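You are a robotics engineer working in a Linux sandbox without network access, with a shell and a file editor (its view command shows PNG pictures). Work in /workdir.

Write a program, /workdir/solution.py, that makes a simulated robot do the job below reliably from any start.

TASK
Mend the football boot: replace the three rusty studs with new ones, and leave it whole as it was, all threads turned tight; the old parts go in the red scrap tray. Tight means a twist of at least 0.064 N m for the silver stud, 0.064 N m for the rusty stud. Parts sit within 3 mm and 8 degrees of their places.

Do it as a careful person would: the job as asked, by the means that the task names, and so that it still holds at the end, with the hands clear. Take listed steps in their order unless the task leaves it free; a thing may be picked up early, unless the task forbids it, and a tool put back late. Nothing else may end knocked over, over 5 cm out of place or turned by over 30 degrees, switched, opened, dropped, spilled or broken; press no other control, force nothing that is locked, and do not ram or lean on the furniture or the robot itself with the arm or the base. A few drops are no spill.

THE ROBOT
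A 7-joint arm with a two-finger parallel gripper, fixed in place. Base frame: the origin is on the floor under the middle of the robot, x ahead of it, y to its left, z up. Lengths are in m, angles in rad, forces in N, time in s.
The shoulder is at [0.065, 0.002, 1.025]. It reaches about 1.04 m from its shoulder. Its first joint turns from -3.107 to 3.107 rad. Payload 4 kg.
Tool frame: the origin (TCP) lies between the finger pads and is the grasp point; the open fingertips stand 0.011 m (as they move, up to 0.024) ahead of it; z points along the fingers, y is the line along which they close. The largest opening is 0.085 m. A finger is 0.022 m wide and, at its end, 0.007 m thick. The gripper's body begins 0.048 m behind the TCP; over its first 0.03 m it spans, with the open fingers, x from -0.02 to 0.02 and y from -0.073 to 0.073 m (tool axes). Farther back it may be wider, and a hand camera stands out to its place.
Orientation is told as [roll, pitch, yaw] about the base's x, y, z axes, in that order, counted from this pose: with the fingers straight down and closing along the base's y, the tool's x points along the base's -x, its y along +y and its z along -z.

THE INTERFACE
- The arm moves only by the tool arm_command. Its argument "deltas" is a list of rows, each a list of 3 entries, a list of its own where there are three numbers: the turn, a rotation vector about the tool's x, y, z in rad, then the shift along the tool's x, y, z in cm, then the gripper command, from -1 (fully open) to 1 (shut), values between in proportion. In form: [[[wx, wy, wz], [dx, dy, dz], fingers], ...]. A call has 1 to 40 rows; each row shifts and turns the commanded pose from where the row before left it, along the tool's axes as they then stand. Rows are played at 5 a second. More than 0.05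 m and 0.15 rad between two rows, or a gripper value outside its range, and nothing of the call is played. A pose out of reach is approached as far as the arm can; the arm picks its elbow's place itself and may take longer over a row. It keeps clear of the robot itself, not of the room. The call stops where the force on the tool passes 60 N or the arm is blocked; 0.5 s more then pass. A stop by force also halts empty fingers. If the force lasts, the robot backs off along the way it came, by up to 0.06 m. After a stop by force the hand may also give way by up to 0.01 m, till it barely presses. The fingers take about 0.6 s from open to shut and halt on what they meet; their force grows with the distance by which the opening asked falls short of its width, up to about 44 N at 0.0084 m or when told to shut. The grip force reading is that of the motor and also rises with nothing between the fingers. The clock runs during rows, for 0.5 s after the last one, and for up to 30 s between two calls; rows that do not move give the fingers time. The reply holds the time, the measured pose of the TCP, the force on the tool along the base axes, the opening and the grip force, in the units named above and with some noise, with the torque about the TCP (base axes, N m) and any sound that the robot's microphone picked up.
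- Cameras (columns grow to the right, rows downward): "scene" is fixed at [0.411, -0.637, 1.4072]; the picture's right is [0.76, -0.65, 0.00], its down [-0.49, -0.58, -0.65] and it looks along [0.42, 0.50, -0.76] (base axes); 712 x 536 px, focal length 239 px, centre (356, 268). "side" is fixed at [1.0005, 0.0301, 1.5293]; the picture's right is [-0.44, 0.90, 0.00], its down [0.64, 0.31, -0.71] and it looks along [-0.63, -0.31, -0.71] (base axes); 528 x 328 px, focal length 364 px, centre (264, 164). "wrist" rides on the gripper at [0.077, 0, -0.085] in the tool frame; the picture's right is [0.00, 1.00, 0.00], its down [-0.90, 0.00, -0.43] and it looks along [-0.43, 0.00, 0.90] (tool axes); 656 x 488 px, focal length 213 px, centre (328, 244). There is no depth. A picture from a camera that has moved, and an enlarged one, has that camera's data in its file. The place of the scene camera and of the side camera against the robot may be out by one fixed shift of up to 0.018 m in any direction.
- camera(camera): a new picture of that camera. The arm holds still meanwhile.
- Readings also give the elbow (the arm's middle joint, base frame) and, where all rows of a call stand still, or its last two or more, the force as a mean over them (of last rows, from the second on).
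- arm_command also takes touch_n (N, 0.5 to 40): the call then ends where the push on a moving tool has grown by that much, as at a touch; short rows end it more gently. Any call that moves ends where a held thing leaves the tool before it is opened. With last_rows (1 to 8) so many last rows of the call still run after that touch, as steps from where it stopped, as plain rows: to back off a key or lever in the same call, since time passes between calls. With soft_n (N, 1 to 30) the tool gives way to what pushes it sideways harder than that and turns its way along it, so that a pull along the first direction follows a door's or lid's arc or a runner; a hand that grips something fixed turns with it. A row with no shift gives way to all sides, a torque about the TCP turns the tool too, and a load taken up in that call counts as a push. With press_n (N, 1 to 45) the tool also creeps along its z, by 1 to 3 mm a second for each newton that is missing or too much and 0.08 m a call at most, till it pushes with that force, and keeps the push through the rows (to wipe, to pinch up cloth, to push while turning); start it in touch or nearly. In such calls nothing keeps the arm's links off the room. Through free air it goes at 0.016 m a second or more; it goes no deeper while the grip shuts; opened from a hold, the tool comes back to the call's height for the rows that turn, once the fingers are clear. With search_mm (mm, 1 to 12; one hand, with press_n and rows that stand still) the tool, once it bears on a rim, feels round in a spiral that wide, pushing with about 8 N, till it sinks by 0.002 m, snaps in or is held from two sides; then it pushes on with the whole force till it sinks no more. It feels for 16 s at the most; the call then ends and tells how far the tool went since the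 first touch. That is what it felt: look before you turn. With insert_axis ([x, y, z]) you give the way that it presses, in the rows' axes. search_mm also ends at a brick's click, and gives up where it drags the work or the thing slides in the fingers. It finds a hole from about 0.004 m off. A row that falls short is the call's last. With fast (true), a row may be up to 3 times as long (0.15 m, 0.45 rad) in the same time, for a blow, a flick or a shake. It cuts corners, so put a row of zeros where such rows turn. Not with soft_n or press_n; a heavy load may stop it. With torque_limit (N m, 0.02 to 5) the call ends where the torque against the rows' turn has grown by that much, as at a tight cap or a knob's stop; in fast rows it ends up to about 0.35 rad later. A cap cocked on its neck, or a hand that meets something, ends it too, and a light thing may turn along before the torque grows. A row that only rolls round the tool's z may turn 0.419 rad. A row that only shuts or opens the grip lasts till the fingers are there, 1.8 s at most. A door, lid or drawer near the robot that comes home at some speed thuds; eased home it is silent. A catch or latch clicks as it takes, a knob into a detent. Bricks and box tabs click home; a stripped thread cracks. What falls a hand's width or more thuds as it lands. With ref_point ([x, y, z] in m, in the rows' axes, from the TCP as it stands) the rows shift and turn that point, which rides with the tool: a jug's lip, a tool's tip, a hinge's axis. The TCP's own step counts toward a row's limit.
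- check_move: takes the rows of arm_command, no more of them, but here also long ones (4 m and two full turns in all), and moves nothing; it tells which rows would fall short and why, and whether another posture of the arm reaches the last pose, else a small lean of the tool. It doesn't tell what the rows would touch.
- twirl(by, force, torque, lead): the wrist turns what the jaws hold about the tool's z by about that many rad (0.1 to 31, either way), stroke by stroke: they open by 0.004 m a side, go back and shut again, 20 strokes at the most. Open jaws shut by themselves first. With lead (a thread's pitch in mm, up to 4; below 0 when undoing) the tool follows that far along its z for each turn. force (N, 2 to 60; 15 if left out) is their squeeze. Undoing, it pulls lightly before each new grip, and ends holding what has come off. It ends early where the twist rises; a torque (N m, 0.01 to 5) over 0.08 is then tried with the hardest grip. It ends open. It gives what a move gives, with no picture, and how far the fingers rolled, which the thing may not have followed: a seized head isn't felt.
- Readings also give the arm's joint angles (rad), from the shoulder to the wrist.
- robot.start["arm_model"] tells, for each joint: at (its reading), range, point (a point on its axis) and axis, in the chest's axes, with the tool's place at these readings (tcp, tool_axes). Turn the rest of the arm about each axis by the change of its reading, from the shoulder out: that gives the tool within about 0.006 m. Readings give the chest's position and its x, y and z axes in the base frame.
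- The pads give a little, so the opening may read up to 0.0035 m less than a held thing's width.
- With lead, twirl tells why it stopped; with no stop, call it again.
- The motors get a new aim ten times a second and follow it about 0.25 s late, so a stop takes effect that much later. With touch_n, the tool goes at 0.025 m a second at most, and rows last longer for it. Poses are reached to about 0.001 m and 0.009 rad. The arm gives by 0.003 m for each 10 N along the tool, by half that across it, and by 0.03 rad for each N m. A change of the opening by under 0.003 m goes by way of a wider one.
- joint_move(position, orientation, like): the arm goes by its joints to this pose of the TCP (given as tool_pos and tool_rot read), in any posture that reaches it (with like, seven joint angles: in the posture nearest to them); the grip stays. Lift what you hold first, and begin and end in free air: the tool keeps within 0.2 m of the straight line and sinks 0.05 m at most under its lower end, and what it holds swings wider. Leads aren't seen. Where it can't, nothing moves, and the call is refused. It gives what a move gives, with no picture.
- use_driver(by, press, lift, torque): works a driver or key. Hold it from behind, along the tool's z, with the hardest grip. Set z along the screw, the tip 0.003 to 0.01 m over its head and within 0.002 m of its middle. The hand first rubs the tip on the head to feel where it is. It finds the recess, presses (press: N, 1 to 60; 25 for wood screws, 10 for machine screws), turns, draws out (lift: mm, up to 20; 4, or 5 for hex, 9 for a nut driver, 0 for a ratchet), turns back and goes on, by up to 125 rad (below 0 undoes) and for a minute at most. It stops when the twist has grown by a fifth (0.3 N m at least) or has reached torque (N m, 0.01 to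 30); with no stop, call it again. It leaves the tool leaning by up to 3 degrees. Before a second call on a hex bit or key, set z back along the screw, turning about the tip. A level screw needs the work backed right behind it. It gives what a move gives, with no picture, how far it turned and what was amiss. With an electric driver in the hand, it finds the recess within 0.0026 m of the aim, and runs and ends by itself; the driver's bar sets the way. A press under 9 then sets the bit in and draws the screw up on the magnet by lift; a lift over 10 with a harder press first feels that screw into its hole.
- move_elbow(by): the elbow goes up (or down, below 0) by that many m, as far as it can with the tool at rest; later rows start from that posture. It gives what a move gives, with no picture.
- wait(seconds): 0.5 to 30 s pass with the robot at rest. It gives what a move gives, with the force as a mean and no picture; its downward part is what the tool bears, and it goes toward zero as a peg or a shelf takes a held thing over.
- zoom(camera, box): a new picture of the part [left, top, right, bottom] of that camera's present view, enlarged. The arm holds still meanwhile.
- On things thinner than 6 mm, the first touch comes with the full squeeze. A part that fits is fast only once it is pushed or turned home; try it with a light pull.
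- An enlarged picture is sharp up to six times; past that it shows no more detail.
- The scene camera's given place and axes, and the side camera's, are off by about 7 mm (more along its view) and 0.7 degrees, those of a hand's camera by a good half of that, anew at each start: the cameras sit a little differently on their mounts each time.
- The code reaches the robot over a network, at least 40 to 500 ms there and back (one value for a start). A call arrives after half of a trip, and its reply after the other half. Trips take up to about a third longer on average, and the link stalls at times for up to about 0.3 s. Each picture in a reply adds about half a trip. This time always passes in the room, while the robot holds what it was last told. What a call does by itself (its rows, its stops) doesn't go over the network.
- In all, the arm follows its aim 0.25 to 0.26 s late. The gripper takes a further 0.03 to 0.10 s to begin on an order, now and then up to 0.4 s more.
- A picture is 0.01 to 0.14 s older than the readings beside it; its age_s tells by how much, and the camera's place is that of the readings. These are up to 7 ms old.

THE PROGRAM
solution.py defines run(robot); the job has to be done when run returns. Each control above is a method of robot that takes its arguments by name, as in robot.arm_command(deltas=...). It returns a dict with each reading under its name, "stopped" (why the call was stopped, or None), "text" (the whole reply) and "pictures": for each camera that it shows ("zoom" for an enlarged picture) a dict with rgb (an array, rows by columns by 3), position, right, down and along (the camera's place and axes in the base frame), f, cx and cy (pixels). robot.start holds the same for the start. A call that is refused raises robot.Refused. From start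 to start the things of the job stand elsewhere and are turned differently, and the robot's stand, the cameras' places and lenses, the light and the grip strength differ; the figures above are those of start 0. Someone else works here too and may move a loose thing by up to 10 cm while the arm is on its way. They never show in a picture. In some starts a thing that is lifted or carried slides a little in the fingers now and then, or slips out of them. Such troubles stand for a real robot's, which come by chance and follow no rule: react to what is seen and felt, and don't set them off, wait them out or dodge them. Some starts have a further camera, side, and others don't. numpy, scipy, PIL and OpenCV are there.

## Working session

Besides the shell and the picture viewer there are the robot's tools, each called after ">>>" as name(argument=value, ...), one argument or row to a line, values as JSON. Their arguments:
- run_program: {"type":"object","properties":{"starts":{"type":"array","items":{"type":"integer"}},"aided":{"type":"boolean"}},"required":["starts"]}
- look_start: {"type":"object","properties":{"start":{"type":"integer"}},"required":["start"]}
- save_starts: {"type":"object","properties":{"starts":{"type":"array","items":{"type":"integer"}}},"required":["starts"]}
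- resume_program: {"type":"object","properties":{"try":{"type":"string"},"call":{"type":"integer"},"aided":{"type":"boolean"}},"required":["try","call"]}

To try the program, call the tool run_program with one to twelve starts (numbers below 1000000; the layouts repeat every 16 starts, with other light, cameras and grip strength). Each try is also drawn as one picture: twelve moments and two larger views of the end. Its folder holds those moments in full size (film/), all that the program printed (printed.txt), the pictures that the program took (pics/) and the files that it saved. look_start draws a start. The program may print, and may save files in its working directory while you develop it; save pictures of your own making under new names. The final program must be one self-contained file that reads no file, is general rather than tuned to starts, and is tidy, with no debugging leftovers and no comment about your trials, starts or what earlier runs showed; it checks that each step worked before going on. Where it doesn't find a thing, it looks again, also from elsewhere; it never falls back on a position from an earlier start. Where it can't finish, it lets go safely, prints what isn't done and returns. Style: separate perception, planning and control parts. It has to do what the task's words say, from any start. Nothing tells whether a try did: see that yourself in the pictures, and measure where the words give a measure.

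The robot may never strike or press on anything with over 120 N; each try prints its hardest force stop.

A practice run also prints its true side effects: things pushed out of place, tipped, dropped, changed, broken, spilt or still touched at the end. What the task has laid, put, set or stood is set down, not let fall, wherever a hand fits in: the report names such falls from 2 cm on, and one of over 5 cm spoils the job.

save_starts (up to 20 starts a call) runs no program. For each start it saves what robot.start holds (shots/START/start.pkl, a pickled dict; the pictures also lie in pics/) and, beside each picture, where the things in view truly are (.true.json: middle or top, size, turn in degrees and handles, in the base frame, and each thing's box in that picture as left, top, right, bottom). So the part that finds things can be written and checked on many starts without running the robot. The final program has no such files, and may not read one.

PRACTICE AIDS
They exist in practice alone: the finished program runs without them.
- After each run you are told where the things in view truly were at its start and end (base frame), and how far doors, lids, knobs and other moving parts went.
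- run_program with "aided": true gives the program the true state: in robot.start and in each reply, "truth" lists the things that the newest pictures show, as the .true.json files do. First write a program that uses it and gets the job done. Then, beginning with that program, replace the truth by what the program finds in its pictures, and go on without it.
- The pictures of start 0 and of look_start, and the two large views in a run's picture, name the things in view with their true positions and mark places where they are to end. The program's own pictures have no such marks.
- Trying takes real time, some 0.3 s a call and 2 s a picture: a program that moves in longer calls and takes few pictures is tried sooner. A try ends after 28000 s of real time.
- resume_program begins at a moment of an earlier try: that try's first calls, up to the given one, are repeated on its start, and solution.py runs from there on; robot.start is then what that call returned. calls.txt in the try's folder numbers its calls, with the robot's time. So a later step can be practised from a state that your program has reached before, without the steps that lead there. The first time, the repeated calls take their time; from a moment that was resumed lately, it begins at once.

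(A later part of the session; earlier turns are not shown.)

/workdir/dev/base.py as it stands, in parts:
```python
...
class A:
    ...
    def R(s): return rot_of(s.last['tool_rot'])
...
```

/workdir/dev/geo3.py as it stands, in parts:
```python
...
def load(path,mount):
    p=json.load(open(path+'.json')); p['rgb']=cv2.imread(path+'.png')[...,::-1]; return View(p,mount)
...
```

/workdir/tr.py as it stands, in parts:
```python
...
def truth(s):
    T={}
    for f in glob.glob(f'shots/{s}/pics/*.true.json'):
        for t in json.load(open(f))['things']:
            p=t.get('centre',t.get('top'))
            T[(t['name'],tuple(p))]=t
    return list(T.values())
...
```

View /workdir/v/a.png

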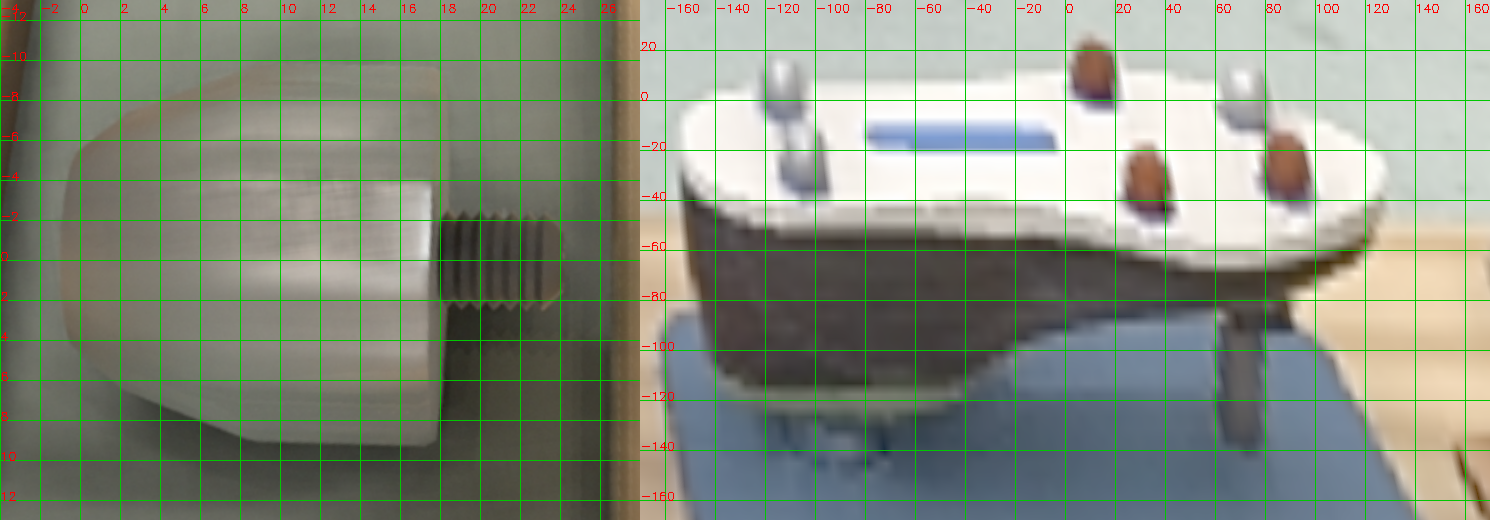

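```bash
cd /workdir; ls . dev parts runs; cat parts/00_head.py parts/20_view.py
```

```text
.:
dev
mont.py
parts
pics
runs
shots
solution.py
start0
tr.py
v

dev:
base.py
e1.py
e2.py
e3.py
e4.py
e5.py
e6.py
e7.py
e8.py
e9.py
geo.pkl
geo.py
geo2.py
geo3.py

parts:
00_head.py
20_view.py

runs:
003_start5
004_start0
005_start0
006_start0
007_start0
008_start0
009_start0
010_start0
011_start10
011_start13
011_start5
011_start6
012_start0
012_start8
"""Replace the three rusty studs of a football boot with new ones.

The file has four parts: models of the things, perception, planning and control.
The job itself, at the end, strings them together.  Units are m, rad, N and N m.
"""
import math
from dataclasses import dataclass, replace

import cv2
import numpy as np
from scipy import ndimage
from scipy.optimize import least_squares
from scipy.spatial.transform import Rotation

MM = 0.001
UP = np.array([0.0, 0.0, 1.0])


def unit(v):
    return np.asarray(v, float) / np.linalg.norm(v)


def wrap(angle):
    return (angle + math.pi) % math.tau - math.pi


def level(azimuth):
    """The horizontal unit vector that points along an azimuth."""
    return np.array([math.cos(azimuth), math.sin(azimuth), 0.0])


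def turn(vector):
    """The rotation matrix of a rotation vector."""
    return Rotation.from_rotvec(vector).as_matrix()


def turn_vector(matrix):
    return Rotation.from_matrix(matrix).as_rotvec()


def frame_about(axis):
    """A rotation matrix whose third column is the given axis."""
    x = unit(np.cross([0.0, 1.0, 0.0] if abs(axis[2]) > 0.7 else UP, axis))
    return np.column_stack([x, np.cross(axis, x), axis])


def lathe(profile, count=36):
    """Points on the solid that a profile of (height, radius) pairs sweeps about z."""
    a = np.arange(count) * math.tau / count
    return np.vstack([np.column_stack([r * np.cos(a), r * np.sin(a), np.full(count, z)])
                      for z, r in profile])


# ======================================================================================
# Perception: pictures and outlines
# ======================================================================================

class View:
    """A picture with its camera.  `mount` is the camera's mounting error in its own
    axes: three shifts and a rotation vector."""

    def __init__(self, picture, mount=np.zeros(6)):
        self.picture = picture
        self.rgb = np.asarray(picture["rgb"], np.float32)
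        self.f = picture["f"]
        self.centre = np.array([picture["cx"], picture["cy"]]) - 0.5
        self.set_mount(mount)

    def set_mount(self, mount):
        axes = np.array([self.picture[k] for k in ("right", "down", "along")], float)
        self.position = np.asarray(self.picture["position"], float) + mount[:3] @ axes
        self.axes = turn(mount[3:]) @ axes

    def depth(self, points):
        return (points - self.position) @ self.axes[2]

    def project(self, points):
        c = (points - self.position) @ self.axes.T
        return self.centre + self.f * c[..., :2] / np.maximum(c[..., 2:], 1e-3)

    def ray(self, pixels):
        xy = (np.asarray(pixels, float) - self.centre) / self.f
        return np.concatenate([xy, np.ones_like(xy[..., :1])], axis=-1) @ self.axes

    def on_level(self, pixels, z):
        """Where the rays through these pixels meet the horizontal plane at z."""
        ray = self.ray(pixels)
        return self.position + ray * ((z - self.position[2]) / ray[..., 2:])

    def scale(self, point):
        """Pixels per metre at a point."""
        return self.f / max(self.depth(point), 1e-3)

    def holds(self, pixels, border=2):
        height, width = self.rgb.shape[:2]
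        u, v = pixels[..., 0], pixels[..., 1]
        return (u >= border) & (u < width - border) & (v >= border) & (v < height - border)


def sample(image, pixels):
    """Interpolated values of an image at an array of (column, row) places."""
    flat = np.asarray(pixels, np.float32).reshape(-1, 2)
    rows = -(-len(flat) // 1024)
    grid = np.resize(flat, (rows, 1024, 2))
    values = cv2.remap(image, grid, None, cv2.INTER_LINEAR, borderMode=cv2.BORDER_REPLICATE)
    return values.reshape(rows * 1024, -1)[:len(flat)].reshape(pixels.shape[:-1] + image.shape[2:])


def blur(image, sigma):
    return cv2.GaussianBlur(image, (0, 0), sigma)


def hull_indices(pixels):
    return cv2.convexHull(pixels.astype(np.float32), returnPoints=False).ravel()


def outline(view, points, spacing):
    """The outline of a convex solid in a view: points on the solid about `spacing`
    apart, and the outward normals there in the picture."""
    pixels = view.project(points)
    ring = hull_indices(pixels)
    ring = np.append(ring, ring[0])
    steps = np.diff(pixels[ring], axis=0)
    lengths = np.linalg.norm(steps, axis=1) + 1e-9
    run = np.concatenate([[0.0], np.cumsum(lengths)])
    count = max(8, int(run[-1] / (spacing * view.scale(points.mean(axis=0)))))
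    at = (np.arange(count) + 0.5) * run[-1] / count
    k = np.searchsorted(run, at) - 1
    share = ((at - run[k]) / lengths[k])[:, None]
    on_solid = points[ring[k]] * (1 - share) + points[ring[k + 1]] * share
    return on_solid, steps[k][:, ::-1] * [1, -1] / lengths[k, None]


def covered(view, points, pixels, margin=0.0):
    """Which pixels lie within the outline of a convex solid, widened by `margin` pixels."""
    corners = view.project(points)
    corners = corners[hull_indices(corners)]
    steps = np.roll(corners, -1, axis=0) - corners
    normals = steps[:, ::-1] * [1, -1] / (np.linalg.norm(steps, axis=1, keepdims=True) + 1e-9)
    return (pixels @ normals.T - (corners * normals).sum(axis=1)).max(axis=-1) < margin


def find_edges(image, pixels, normals, reach, signed=False):
    """Search along each normal, `reach` pixels either way, for the strongest edge.
    With `signed`, only edges that get brighter outward count.
    Returns the edges' places and strengths."""
    offsets = np.arange(-reach - 1.0, reach + 1.01, 0.5)
    profile = sample(image, pixels[:, None] + offsets[:, None] * normals[:, None])
    slope = profile[:, 2:] - profile[:, :-2]
    if not signed:
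        slope = np.linalg.norm(slope, axis=2)
    offsets = offsets[1:-1]
    best = 1 + np.argmax((slope * (1 - 0.3 * (offsets / reach) ** 2))[:, 1:-1], axis=1)
    before, peak, after = (slope[np.arange(len(best)), best + i] for i in (-1, 0, 1))
    shift = np.clip(0.5 * (before - after) / np.minimum(before - 2 * peak + after, -1e-6), -1, 1)
    return pixels + (offsets[best] + 0.5 * shift)[:, None] * normals, peak
```

```bash
cd /workdir; cat dev/base.py; cat dev/geo.py; cat dev/geo2.py; cat tr.py mont.py
```

```text
import math, pickle, json
import numpy as np, cv2
from scipy.spatial.transform import Rotation as Rot
R0=np.diag([-1.,1.,-1.])
def rot_of(rpy): return Rot.from_euler('xyz',rpy).as_matrix()@R0
def rpy_of(R): return Rot.from_matrix(R@R0).as_euler('xyz')
def down(yaw): return rot_of([0,0,yaw])
class A:
    def __init__(s,robot):
        s.r=robot; s.last=robot.start; s.g=-1.; s.n=0
    @property
    def p(s): return np.array(s.last['tool_pos'],float)
    @property
    def R(s): return rot_of(s.last['tool_rot'])
    def call(s,name,quiet=False,**kw):
        o=getattr(s.r,name)(**kw)
        if 'tool_pos' in o: s.last=o
        if not quiet:
            k={a:b for a,b in kw.items() if a!='deltas'}
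            print('>>',name,k,'|',' ; '.join(l for l in o['text'].split('\n') if not l.startswith(('chest','elbow','joint angles','joints allow'))).replace('tool_','').replace('wrist_',''))
        return o
    def rows(s,p,R,g=None,step=0.04,turn=0.14,n=None):
        g=s.g if g is None else g
        p0,Ra=s.p,s.R
        rv=Rot.from_matrix(Ra.T@R).as_rotvec()
        n=n or max(1,math.ceil(np.linalg.norm(p-p0)/step),math.ceil(np.linalg.norm(rv)/turn))
        out=[]
        for i in range(n):
            Ri=Ra@Rot.from_rotvec(rv*i/n).as_matrix()
            out.append([(rv/n).tolist(),(100*Ri.T@(p-p0)/n).tolist(),float(g)])
        return out
    def move(s,p,R=None,g=None,step=0.04,turn=0.14,quiet=False,**kw):
        R=s.R if R is None else R
        rows=s.rows(np.array(p,float),R,g,step,turn)
        if g is not None: s.g=g
        for i in range(0,len(rows),40):
            o=s.call('arm_command',quiet=quiet,deltas=rows[i:i+40],**kw)
        return o
    def grip(s,g,n=1,**kw):
        s.g=g
        return s.call('arm_command',deltas=[[[0,0,0],[0,0,0],g]]*n,**kw)
    def width(s,w,**kw): return s.grip(1-2*w/0.085,**kw)
    def pic(s,cam='wrist'):
        return s.call('camera',quiet=True,camera=cam)['pictures'][cam]
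    def zoom(s,box,cam='wrist'):
        return s.call('zoom',quiet=True,camera=cam,box=[float(b) for b in box])['pictures']['zoom']
    def zoom_at(s,pic,P,half=55,cam='wrist'):
        u,v=proj(pic,P); h,w=pic['rgb'].shape[:2]; hv=half*h/w
        u=min(max(u,half),w-half); v=min(max(v,hv),h-hv)
        return s.zoom([u-half,v-hv,u+half,v+hv],cam)
def proj(c,P):
    d=np.asarray(P,float)-c['position']; z=d@c['along']
    return np.stack([c['cx']+c['f']*(d@c['right'])/z,c['cy']+c['f']*(d@c['down'])/z],-1)
def things(o,name): return [t for t in o['truth'] if t['name']==name] if isinstance(o['truth'],list) else o['truth']

def goto(a,p,R=None,g=None,**kw):
    a.move(p,R,g,quiet=True,**kw)
    return a.move(p,R,g,**kw)
def studs(o): return ' '.join(f"{t['name'][0]}{t['centre']}y{t['yaw']}t{t['tilt']}" for t in o['truth'] if 'stud' in t['name'])
def err(a,p,R): return np.round(1000*(a.p-p),1).tolist(), np.round(1000*Rot.from_matrix(a.R@R.T).as_rotvec()).tolist()
def fine(a,p,R,n=4,show=True,tol=0.0003):
    p=np.array(p,float)
    for i in range(n):
        a.move(p,R,quiet=True)
        if show: print('   fine',err(a,p,R))
        if np.linalg.norm(a.p-p)<tol and np.linalg.norm(Rot.from_matrix(a.R@R.T).as_rotvec())<0.005: break
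import pickle,sys
for f in ('00_head','20_view'): exec(open(f'parts/{f}.py').read())
def stadium(cx,L,r,z,cy=0):
    a=np.linspace(-np.pi/2,np.pi/2,13); h=np.c_[L/2-r+r*np.cos(a),r*np.sin(a)]
    p=np.vstack([h,-h])+[cx,cy]; return np.c_[p,np.full(len(p),z)]
G0=dict(sx=-29,sL=78,sr=7,sz=-2,sy=0, rr=11,rz=-2.,rt=10.3, r0=9.4,z1=9.5,r1=9.4,z2=14,r2=7.8,z3=18,r3=5.5)
S0=np.array([(-94,-20),(-94,20),(36,-30),(36,31),(93.5,-21),(93.5,19)],float)
def model(G,S):
    out=[('stripe',stadium(G['sx'],G['sL'],G['sr'],G['sz'],G['sy'])*MM)]
    for k,s in enumerate(S):
        out.append(('ring',(lathe([(G['rz'],G['rr']),(-0.6,G['rr']),(0,G['rt'])])+np.r_[s,0])*MM))
        out.append(('stud%d'%k,(lathe([(0,G['r0']),(G['z1'],G['r1']),(G['z2'],G['r2']),(G['z3'],G['r3'])])+np.r_[s,0])*MM))
    return out
data=[]
for s in (5,6,13,10):
    rec=pickle.load(open(f'runs/011_start{s}/rec.pkl','rb'))
    V=[View(r['pic']) for r in rec if r['tag'] in('cal','low')]
    b=[t for r in rec for t in r['truth'] if t['name']=='football boot'][0]
    data.append((s,V,np.r_[b['centre'][:2],0.881,np.radians(b['yaw'])]))
if __name__=='__main__':
  for s,V,pose in data[:2]:
    ims=[]
    for v in V[:5:2]:
        im=np.ascontiguousarray(v.picture['rgb'][...,::-1]).copy()
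        for n,pts in model(G0,S0):
            w=pts@turn([0,0,pose[3]]).T+pose[:3]
            P,N=outline(v,w,0.002)
            for p,n in zip(v.project(P),N): cv2.line(im,tuple(np.round(p).astype(int)),tuple(np.round(p+2*n).astype(int)),(0,255,0))
        ims.append(im)
    cv2.imwrite(f'v/g{s}.png',np.hstack(ims))
  cv2.imwrite('v/a.png',np.vstack([cv2.imread('v/g5.png'),cv2.imread('v/g6.png')]))
exec(open('dev/geo.py').read().split("if __name__")[0])
def stripe_pose(v,L=0.072):
    im=blur(v.rgb,0.8); bl=(im[...,2]-im[...,0])/(im[...,2]+im[...,0]+20)
    lab,n=ndimage.label(bl>0.2); best=None
    for k in range(1,n+1):
        m=lab==k
        if m.sum()<500: continue
        ring=ndimage.binary_dilation(m,iterations=5)&~ndimage.binary_dilation(m,iterations=3)
        w=np.percentile(im[ring].min(1),10)
        if best is None or w>best[0]: best=(w,m)
    ys,xs=np.nonzero(best[1]); P=v.on_level(np.c_[xs,ys],0.879)[:,:2]
    c=P.mean(0); u=np.linalg.svd(P-c,full_matrices=False)[2][0]; t=(P-c)@u
    k=L/(t.max()-t.min()); c=np.r_[c+u*(t.max()+t.min())/2,0.879]
    return v.position+(c-v.position)*k, math.atan2(u[1],u[0])
def place(pts,pose): return pts@turn([0,0,pose[3]]).T+pose[:3]
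def measure(v,pose,G,S,reach):
    M=model(G,S); g=blur(v.rgb[...,:2].mean(2),0.8); out=[]
    for i,(n,pts) in enumerate(M):
        w=place(pts,pose); P,N=outline(v,w,0.0015); px=v.project(P); ok=v.holds(px,4)
        if n=='ring': ok&=~covered(v,place(M[i+1][1],pose),px,1.0)
        if n.startswith('stud'):
            ok&=~covered(v,place(M[i-1][1],pose),px,1.0)
            if int(n[4]) not in (2,3,4): continue
        e,st=find_edges(g,px,N,reach*v.scale(pose[:3]),True); ok&=st>6
        ok&=sample(g,e+3*N)>0.6*np.percentile(g,95)
        # barycentric weights on model vertices
        loc=(P-pose[:3])@turn([0,0,pose[3]])
        out.append((i,loc[ok],e[ok],N[ok]))
    return out
def res(v,pose,meas,disp=None):
    return np.concatenate([((v.project(place(l if disp is None else disp(i,l),pose))-e)*N).sum(1) for i,l,e,N in meas])
G=dict(G0,sL=72,sx=-26,sr=6.5); S=S0.copy()
state=[]
for s,V,pose in data:
    M=[]
    for v in V:
        c,h=stripe_pose(v)
        if abs(wrap(h-pose[3]))>1.5: h+=math.pi
        p=np.r_[c-level(h)*G['sx']*MM+[0,0,0.002],h]
        for reach in (0.006,0.004,0.002):
            m=measure(v,p,G,S,reach); p=least_squares(lambda x:res(v,x,m),p,loss='soft_l1',x_scale=0.001).x
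        M.append(measure(v,p,G,S,0.002))
    def f(x):
        for v in V: v.set_mount(x[4:])
        return np.concatenate([res(v,x[:4],m) for v,m in zip(V,M)]+[x[4:7]/0.01,x[7:]/0.01])
    x=least_squares(f,np.r_[pose,np.zeros(6)],loss='soft_l1',x_scale=0.001).x; f(x); state.append(x)
keys=['sx','sy','sL','sr','sz','rr','r0','z2','r2','z3','r3']
for it in range(5):
    MM_=[[measure(v,x[:4],G,S,0.002 if it<2 else 0.0012) for v in V] for (s,V,_),x in zip(data,state)]
    def mk(y):
        d=dict(zip(keys,y[:len(keys)]*MM)); dS=y[len(keys):].reshape(6,2)*MM
        def disp(i,l):
            l=l.copy()
            if i==0:
                t=l[:,0]-G['sx']*MM; tc=np.clip(t,-(G['sL']/2-G['sr'])*MM,(G['sL']/2-G['sr'])*MM)
                rad=np.c_[t-tc,l[:,1]-G['sy']*MM]; rad/=np.linalg.norm(rad,axis=1,keepdims=True)
                l[:,:2]+=rad*d['sr']; l[:,0]+=tc/((G['sL']/2-G['sr'])*MM)*(d['sL']/2-d['sr'])+d['sx']; l[:,1]+=d['sy']; l[:,2]+=d['sz']; return l
            k=(i-1)//2; rad=l[:,:2]-S[k]*MM; rad/=np.linalg.norm(rad,axis=1,keepdims=True)
            if i%2==1: l[:,:2]+=rad*d['rr']
            else:
                zs=np.array([0,G['z1'],G['z2'],G['z3']])*MM; z=l[:,2].copy()
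                l[:,:2]+=rad*np.interp(z,zs,[d['r0'],d['r0'],d['r2'],d['r3']])[:,None]; l[:,2]+=np.interp(z,zs,[0,0,0,d['z3']])
            l[:,:2]+=dS[k]; return l
        return disp
    def f(X):
        y=X[40:]; disp=mk(y); r=[]
        for j,((s,V,p0),M) in enumerate(zip(data,MM_)):
            x=X[10*j:10*j+10]*MM
            for v in V: v.set_mount(x[4:])
            r+=[res(v,x[:4],m,disp) for v,m in zip(V,M)]+[x[4:7]/0.01,x[7:]/0.01,(x[:4]-p0)/[0.0005,0.0005,0.0005,0.003]]
        return np.concatenate(r+[y*0.3])
    r=least_squares(f,np.r_[np.concatenate(state)/MM,np.zeros(len(keys)+12)],loss='soft_l1',f_scale=0.5,max_nfev=15); X=r.x; rr=f(X)
    state=[X[10*j:10*j+10]*MM for j in range(4)]
    for k,d in zip(keys,X[40:]): G[k]=round(G[k]+d,2)
    G['r1']=G['r0']; G['rt']=G['rr']-0.7; S=S+X[40+len(keys):].reshape(6,2)
    print('median res',np.median(abs(rr)).round(3))
print({k:float(v) for k,v in G.items()},S.round(1).tolist())
for x,(s,V,p0) in zip(state,data): print(s,np.round((x[:4]-p0)*1000,1),np.round(x[4:]*1000,1))
pickle.dump((G,S,state),open('dev/geo.pkl','wb'))
# ortho picture
ims=[]
for j,k,z in ((1,0,-0.002),(1,5,-0.117)):
    v=data[j][1][k]; g=np.mgrid[0.09:-0.09:-0.00025,-0.17:0.17:0.00025]; Q=np.stack([g[1],g[0],0*g[0]+z],-1)
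    im=sample(v.rgb,v.project(place(Q,state[j][:4])))[...,::-1].astype(np.uint8).copy()
    for x in range(-160,170,20): cv2.line(im,((x+170)*4,0),((x+170)*4,720),(0,200,0),1); cv2.putText(im,str(x),((x+170)*4,12),0,0.4,(0,0,255))
    for y in range(-80,90,20): cv2.line(im,(0,(90-y)*4),(1360,(90-y)*4),(0,200,0),1); cv2.putText(im,str(y),(0,(90-y)*4),0,0.4,(0,0,255))
    ims.append(im)
cv2.imwrite('v/a.png',ims[0])
import json,glob,pickle,numpy as np,sys
def truth(s):
    T={}
    for f in glob.glob(f'shots/{s}/pics/*.true.json'):
        for t in json.load(open(f))['things']:
            p=t.get('centre',t.get('top'))
            T[(t['name'],tuple(p))]=t
    return list(T.values())
if __name__=='__main__':
  for s in sys.argv[1:]:
    st=pickle.load(open(f'shots/{s}/start.pkl','rb'))
    T=truth(s)
    print('start',s,'tool',st['tool_pos'],st['tool_rot'],'chest',st['chest position'],list(st['pictures']), 'f',[ (round(p['f']),p['rgb'].shape[:2]) for p in st['pictures'].values()])
    tray=[t for t in T if t['name']=='scrap tray']
    if tray:
        tray=tray[0]; a=np.radians(tray['yaw']); R=np.array([[np.cos(a),np.sin(a)],[-np.sin(a),np.cos(a)]])
        print('   tray',tray['top'],tray['size'],tray['yaw'])
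        print('   ',' '.join(f"{t['name'][0]}{np.round(1000*R@(np.array(t['centre'][:2])-tray['top'][:2])).astype(int).tolist()}z{round(1000*(t['centre'][2]-tray['top'][2]))}t{t['tilt']}" for t in T if 'stud' in t['name']), {tuple(t['size']) for t in T if 'stud' in t['name']})
import sys, cv2, numpy as np
def mont(files,out,cols=2,scale=1.0):
    ims=[cv2.imread(f) for f in files]
    ims=[cv2.resize(i,None,fx=scale,fy=scale,interpolation=cv2.INTER_AREA if scale<1 else cv2.INTER_CUBIC) for i in ims]
    h=max(i.shape[0] for i in ims); w=max(i.shape[1] for i in ims)
    rows=(len(ims)+cols-1)//cols
    M=np.zeros((rows*h,cols*w,3),np.uint8)
    for k,i in enumerate(ims):
        M[k//cols*h:k//cols*h+i.shape[0],k%cols*w:k%cols*w+i.shape[1]]=i
        cv2.putText(M,files[k][-34:],(k%cols*w+3,k//cols*h+14),0,0.45,(0,255,255),1)
    cv2.imwrite(out,M)
if __name__=='__main__':
    mont(sys.argv[4:],sys.argv[1],int(sys.argv[2]),float(sys.argv[3]))
```

View /workdir/start0/pics/000_scene.png

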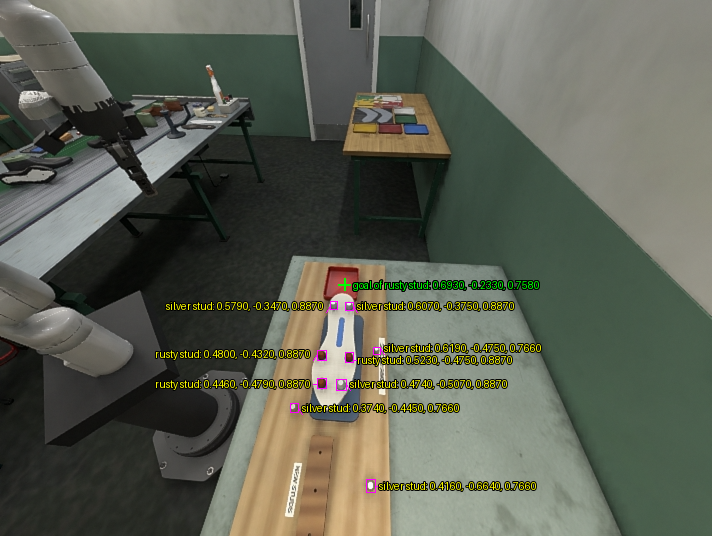

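```bash
cd /workdir; cat > dev/lay.py <<'E'
import sys; sys.path.insert(0,'.')
from tr import *
names=set()
for s in range(32):
    T=truth(s); st=pickle.load(open(f'shots/{s}/start.pkl','rb'))
    b=[t for t in T if t['name']=='football boot']
    names|={t['name'] for t in T}
    if not b: print(s,'no boot'); continue
    b=b[0]; c=np.array(b.get('centre',b.get('top'))); a=np.radians(b['yaw']); R=np.array([[np.cos(a),np.sin(a)],[-np.sin(a),np.cos(a)]])
    f=lambda t:np.round(1000*R@(np.array(t.get('centre',t.get('top')))[:2]-c[:2])).astype(int).tolist()
    o=f"{s} boot {c[:2]} yaw {b['yaw']} shoulder {f(dict(top=[0.06,0]))} "
    for t in T:
        if t['name']=='scrap tray': o+=f"tray {f(t)} y{t['yaw']-b['yaw']} "
        if t['name']=='kit board': o+=f"board {f(t)} y{t['yaw']-b['yaw']} "
    for t in T:
        if 'stud' in t['name'] and t['centre'][2]<0.87: o+=f" {f(t)}z{t['centre'][2]}t{t['tilt']}r{np.hypot(t['centre'][0]-0.06,t['centre'][1]):.2f}"
    print(o,list(st['pictures']))
print(names)
print(T)
E
python3 dev/lay.py
```

```text
0 no boot
1 boot [ 0.421 -0.392] yaw -135.0 shoulder [-22, -532] tray [-255, -20] y0.0  [371, -25]z0.752t0r0.64 [339, 21]z0.766t0r0.66 [194, 47]z0.766t0r0.62 ['scene', 'wrist', 'side']
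2 boot [0.625 0.02 ] yaw -90.0 shoulder [20, -565] tray [-255, -20] y0.0  [-69, 119]z0.766t0r0.69 [409, 15]z0.752t0r0.70 [69, -127]z0.766t0r0.44 ['scene', 'wrist', 'side']
3 boot [ 0.491 -0.322] yaw -135.0 shoulder [77, -532] tray [-256, -20] y0.0  [384, -84]z0.752t0r0.54 [255, 57]z0.766t0r0.62 [165, 96]z0.766t0r0.63 ['scene', 'wrist', 'side']
4 no boot
5 boot [ 0.35  -0.392] yaw -135.0 shoulder [-72, -482] tray [-255, -20] y0.0  [16, 100]z0.766t0r0.59 [375, 66]z0.749t90r0.71 [124, -120]z0.766t0r0.41 ['scene', 'wrist', 'side']
6 no boot
7 no boot
8 boot [ 0.491 -0.392] yaw -135.0 shoulder [28, -582] tray [-255, -19] y0.0  [64, -127]z0.766t0r0.46 [-53, -94]z0.766t0r0.49 [238, 37]z0.766t0r0.65 ['scene', 'wrist', 'side']
9 no boot
10 no boot
11 no boot
12 boot [ 0.385 -0.357] yaw -135.0 shoulder [-23, -482] tray [37, 129] y-1.0  [-63, -124]z0.766t0r0.36 [226, -112]z0.766t0r0.45 [314, 64]z0.766t0r0.64 ['scene', 'wrist', 'side']
13 no boot
14 no boot
15 boot [ 0.527 -0.286] yaw -135.0 shoulder [128, -532] tray [-255, -20] y0.0  [139, -111]z0.766t0r0.42 [237, 84]z0.766t0r0.63 [333, -94]z0.766t0r0.48 ['scene', 'wrist', 'side']
16 no boot
17 boot [ 0.421 -0.392] yaw -135.0 shoulder [-22, -532] tray [-255, -20] y0.0  [371, -25]z0.752t0r0.64 [339, 21]z0.766t0r0.66 [194, 47]z0.766t0r0.62 ['scene', 'wrist', 'side']
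18 no boot
19 no boot
20 no boot
21 boot [ 0.35  -0.392] yaw -135.0 shoulder [-72, -482] tray [-255, -20] y0.0  [16, 100]z0.766t0r0.59 [375, 66]z0.749t90r0.71 [124, -120]z0.766t0r0.41 ['scene', 'wrist', 'side']
22 boot [0.392 0.421] yaw -45.0 shoulder [63, -532] tray [-255, -20] y0.0  [395, 36]z0.752t0r0.66 [429, -8]z0.749t90r0.64 [61, 86]z0.766t0r0.62 ['scene', 'wrist', 'side']
23 no boot
24 no boot
25 no boot
26 no boot
27 no boot
28 boot [ 0.385 -0.357] yaw -135.0 shoulder [-23, -482] tray [37, 129] y-1.0  [-63, -124]z0.766t0r0.36 [226, -112]z0.766t0r0.45 [314, 64]z0.766t0r0.64 ['scene', 'wrist', 'side']
29 boot [ 0.527 -0.499] yaw -135.0 shoulder [-23, -683] tray [-255, -21] y0.0  [84, -121]z0.766t0r0.57 [226, -129]z0.766t0r0.61 [308, -66]z0.766t0r0.70 ['scene', 'wrist', 'side']
30 boot [ 0.562 -0.392] yaw -135.0 shoulder [78, -632] tray [-255, -20] y0.0  [307, -64]z0.766t0r0.61 [278, 84]z0.766t0r0.74 [351, 42]z0.766t0r0.73 ['scene', 'wrist', 'side']
31 boot [ 0.527 -0.286] yaw -135.0 shoulder [128, -532] tray [-255, -20] y0.0  [139, -111]z0.766t0r0.42 [237, 84]z0.766t0r0.63 [333, -94]z0.766t0r0.48 ['scene', 'wrist', 'side']
{'football boot', 'scrap tray', 'rusty stud', 'silver stud', 'red scrap tray', 'black heel top piece', 'boot kit board'}
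[{'name': 'silver stud', 'centre': [0.35, -0.306, 0.766], 'size': [0.019, 0.019, 0.024], 'yaw': 178.0, 'tilt': 0, 'foot_top_z': [0.754, 0.778], 'box': [303, 372, 311, 381]}, {'name': 'silver stud', 'centre': [0.419, -0.513, 0.766], 'size': [0.019, 0.019, 0.024], 'yaw': -56.0, 'tilt': 0, 'foot_top_z': [0.754, 0.778], 'box': [363, 459, 372, 470]}, {'name': 'silver stud', 'centre': [0.225, -0.455, 0.766], 'size': [0.019, 0.019, 0.024], 'yaw': -161.0, 'tilt': 0, 'foot_top_z': [0.754, 0.778], 'box': [260, 470, 271, 483]}, {'name': 'silver stud', 'centre': [0.474, -0.365, 0.887], 'size': [0.019, 0.019, 0.024], 'yaw': -135.0, 'tilt': 0, 'foot_top_z': [0.875, 0.899], 'box': [361, 362, 371, 373]}, {'name': 'silver stud', 'centre': [0.579, -0.206, 0.887], 'size': [0.019, 0.019, 0.024], 'yaw': -135.0, 'tilt': 0, 'foot_top_z': [0.875, 0.899], 'box': [376, 282, 384, 291]}, {'name': 'silver stud', 'centre': [0.607, -0.234, 0.887], 'size': [0.019, 0.019, 0.024], 'yaw': -135.0, 'tilt': 0, 'foot_top_z': [0.875, 0.899], 'box': [392, 287, 400, 297]}, {'name': 'rusty stud', 'centre': [0.48, -0.29, 0.887], 'size': [0.019, 0.019, 0.024], 'yaw': -135.0, 'tilt': 0, 'foot_top_z': [0.875, 0.899], 'box': [350, 327, 359, 337]}, {'name': 'rusty stud', 'centre': [0.523, -0.334, 0.887], 'size': [0.019, 0.019, 0.024], 'yaw': -135.0, 'tilt': 0, 'foot_top_z': [0.875, 0.899], 'box': [377, 338, 386, 349]}, {'name': 'rusty stud', 'centre': [0.446, -0.337, 0.887], 'size': [0.019, 0.019, 0.024], 'yaw': -135.0, 'tilt': 0, 'foot_top_z': [0.875, 0.899], 'box': [343, 354, 352, 364]}, {'name': 'scrap tray', 'top': [0.693, -0.092, 0.758], 'size': [0.124, 0.104], 'yaw': -135.0}, {'name': 'football boot', 'centre': [0.527, -0.286, 0.817], 'size': [0.28, 0.12, 0.127], 'yaw': -135.0, 'tilt': 0, 'foot_top_z': [0.754, 0.881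], 'box': [329, 276, 407, 406]}]
```

```bash
cd /workdir; python3 mont.py v/a.png 4 0.6 $(for s in 0 1 2 3 4 5 6 7 8 9 10 11 12 13 14 15; do echo shots/$s/pics/000_scene.png; done); ls shots/0/pics; ls runs/011_start5 runs/011_start5/pics | head -50
```

```text
000_scene.json
000_scene.png
000_scene.true.json
000_side.json
000_side.png
000_side.true.json
000_wrist.json
000_wrist.png
000_wrist.true.json
runs/011_start5:
calls.txt
film
film.png
pics
printed.txt
rec.pkl
solution.py

runs/011_start5/pics:
000_scene.json
000_scene.png
000_side.json
000_side.png
000_wrist.json
000_wrist.png
002_wrist.json
002_wrist.png
004_zoom.json
004_zoom.png
007_zoom.json
007_zoom.png
009_zoom.json
009_zoom.png
012_zoom.json
012_zoom.png
014_zoom.json
014_zoom.png
015_zoom.json
015_zoom.png
016_zoom.json
016_zoom.png
017_zoom.json
017_zoom.png
018_zoom.json
018_zoom.png
021_wrist.json
021_wrist.png
```

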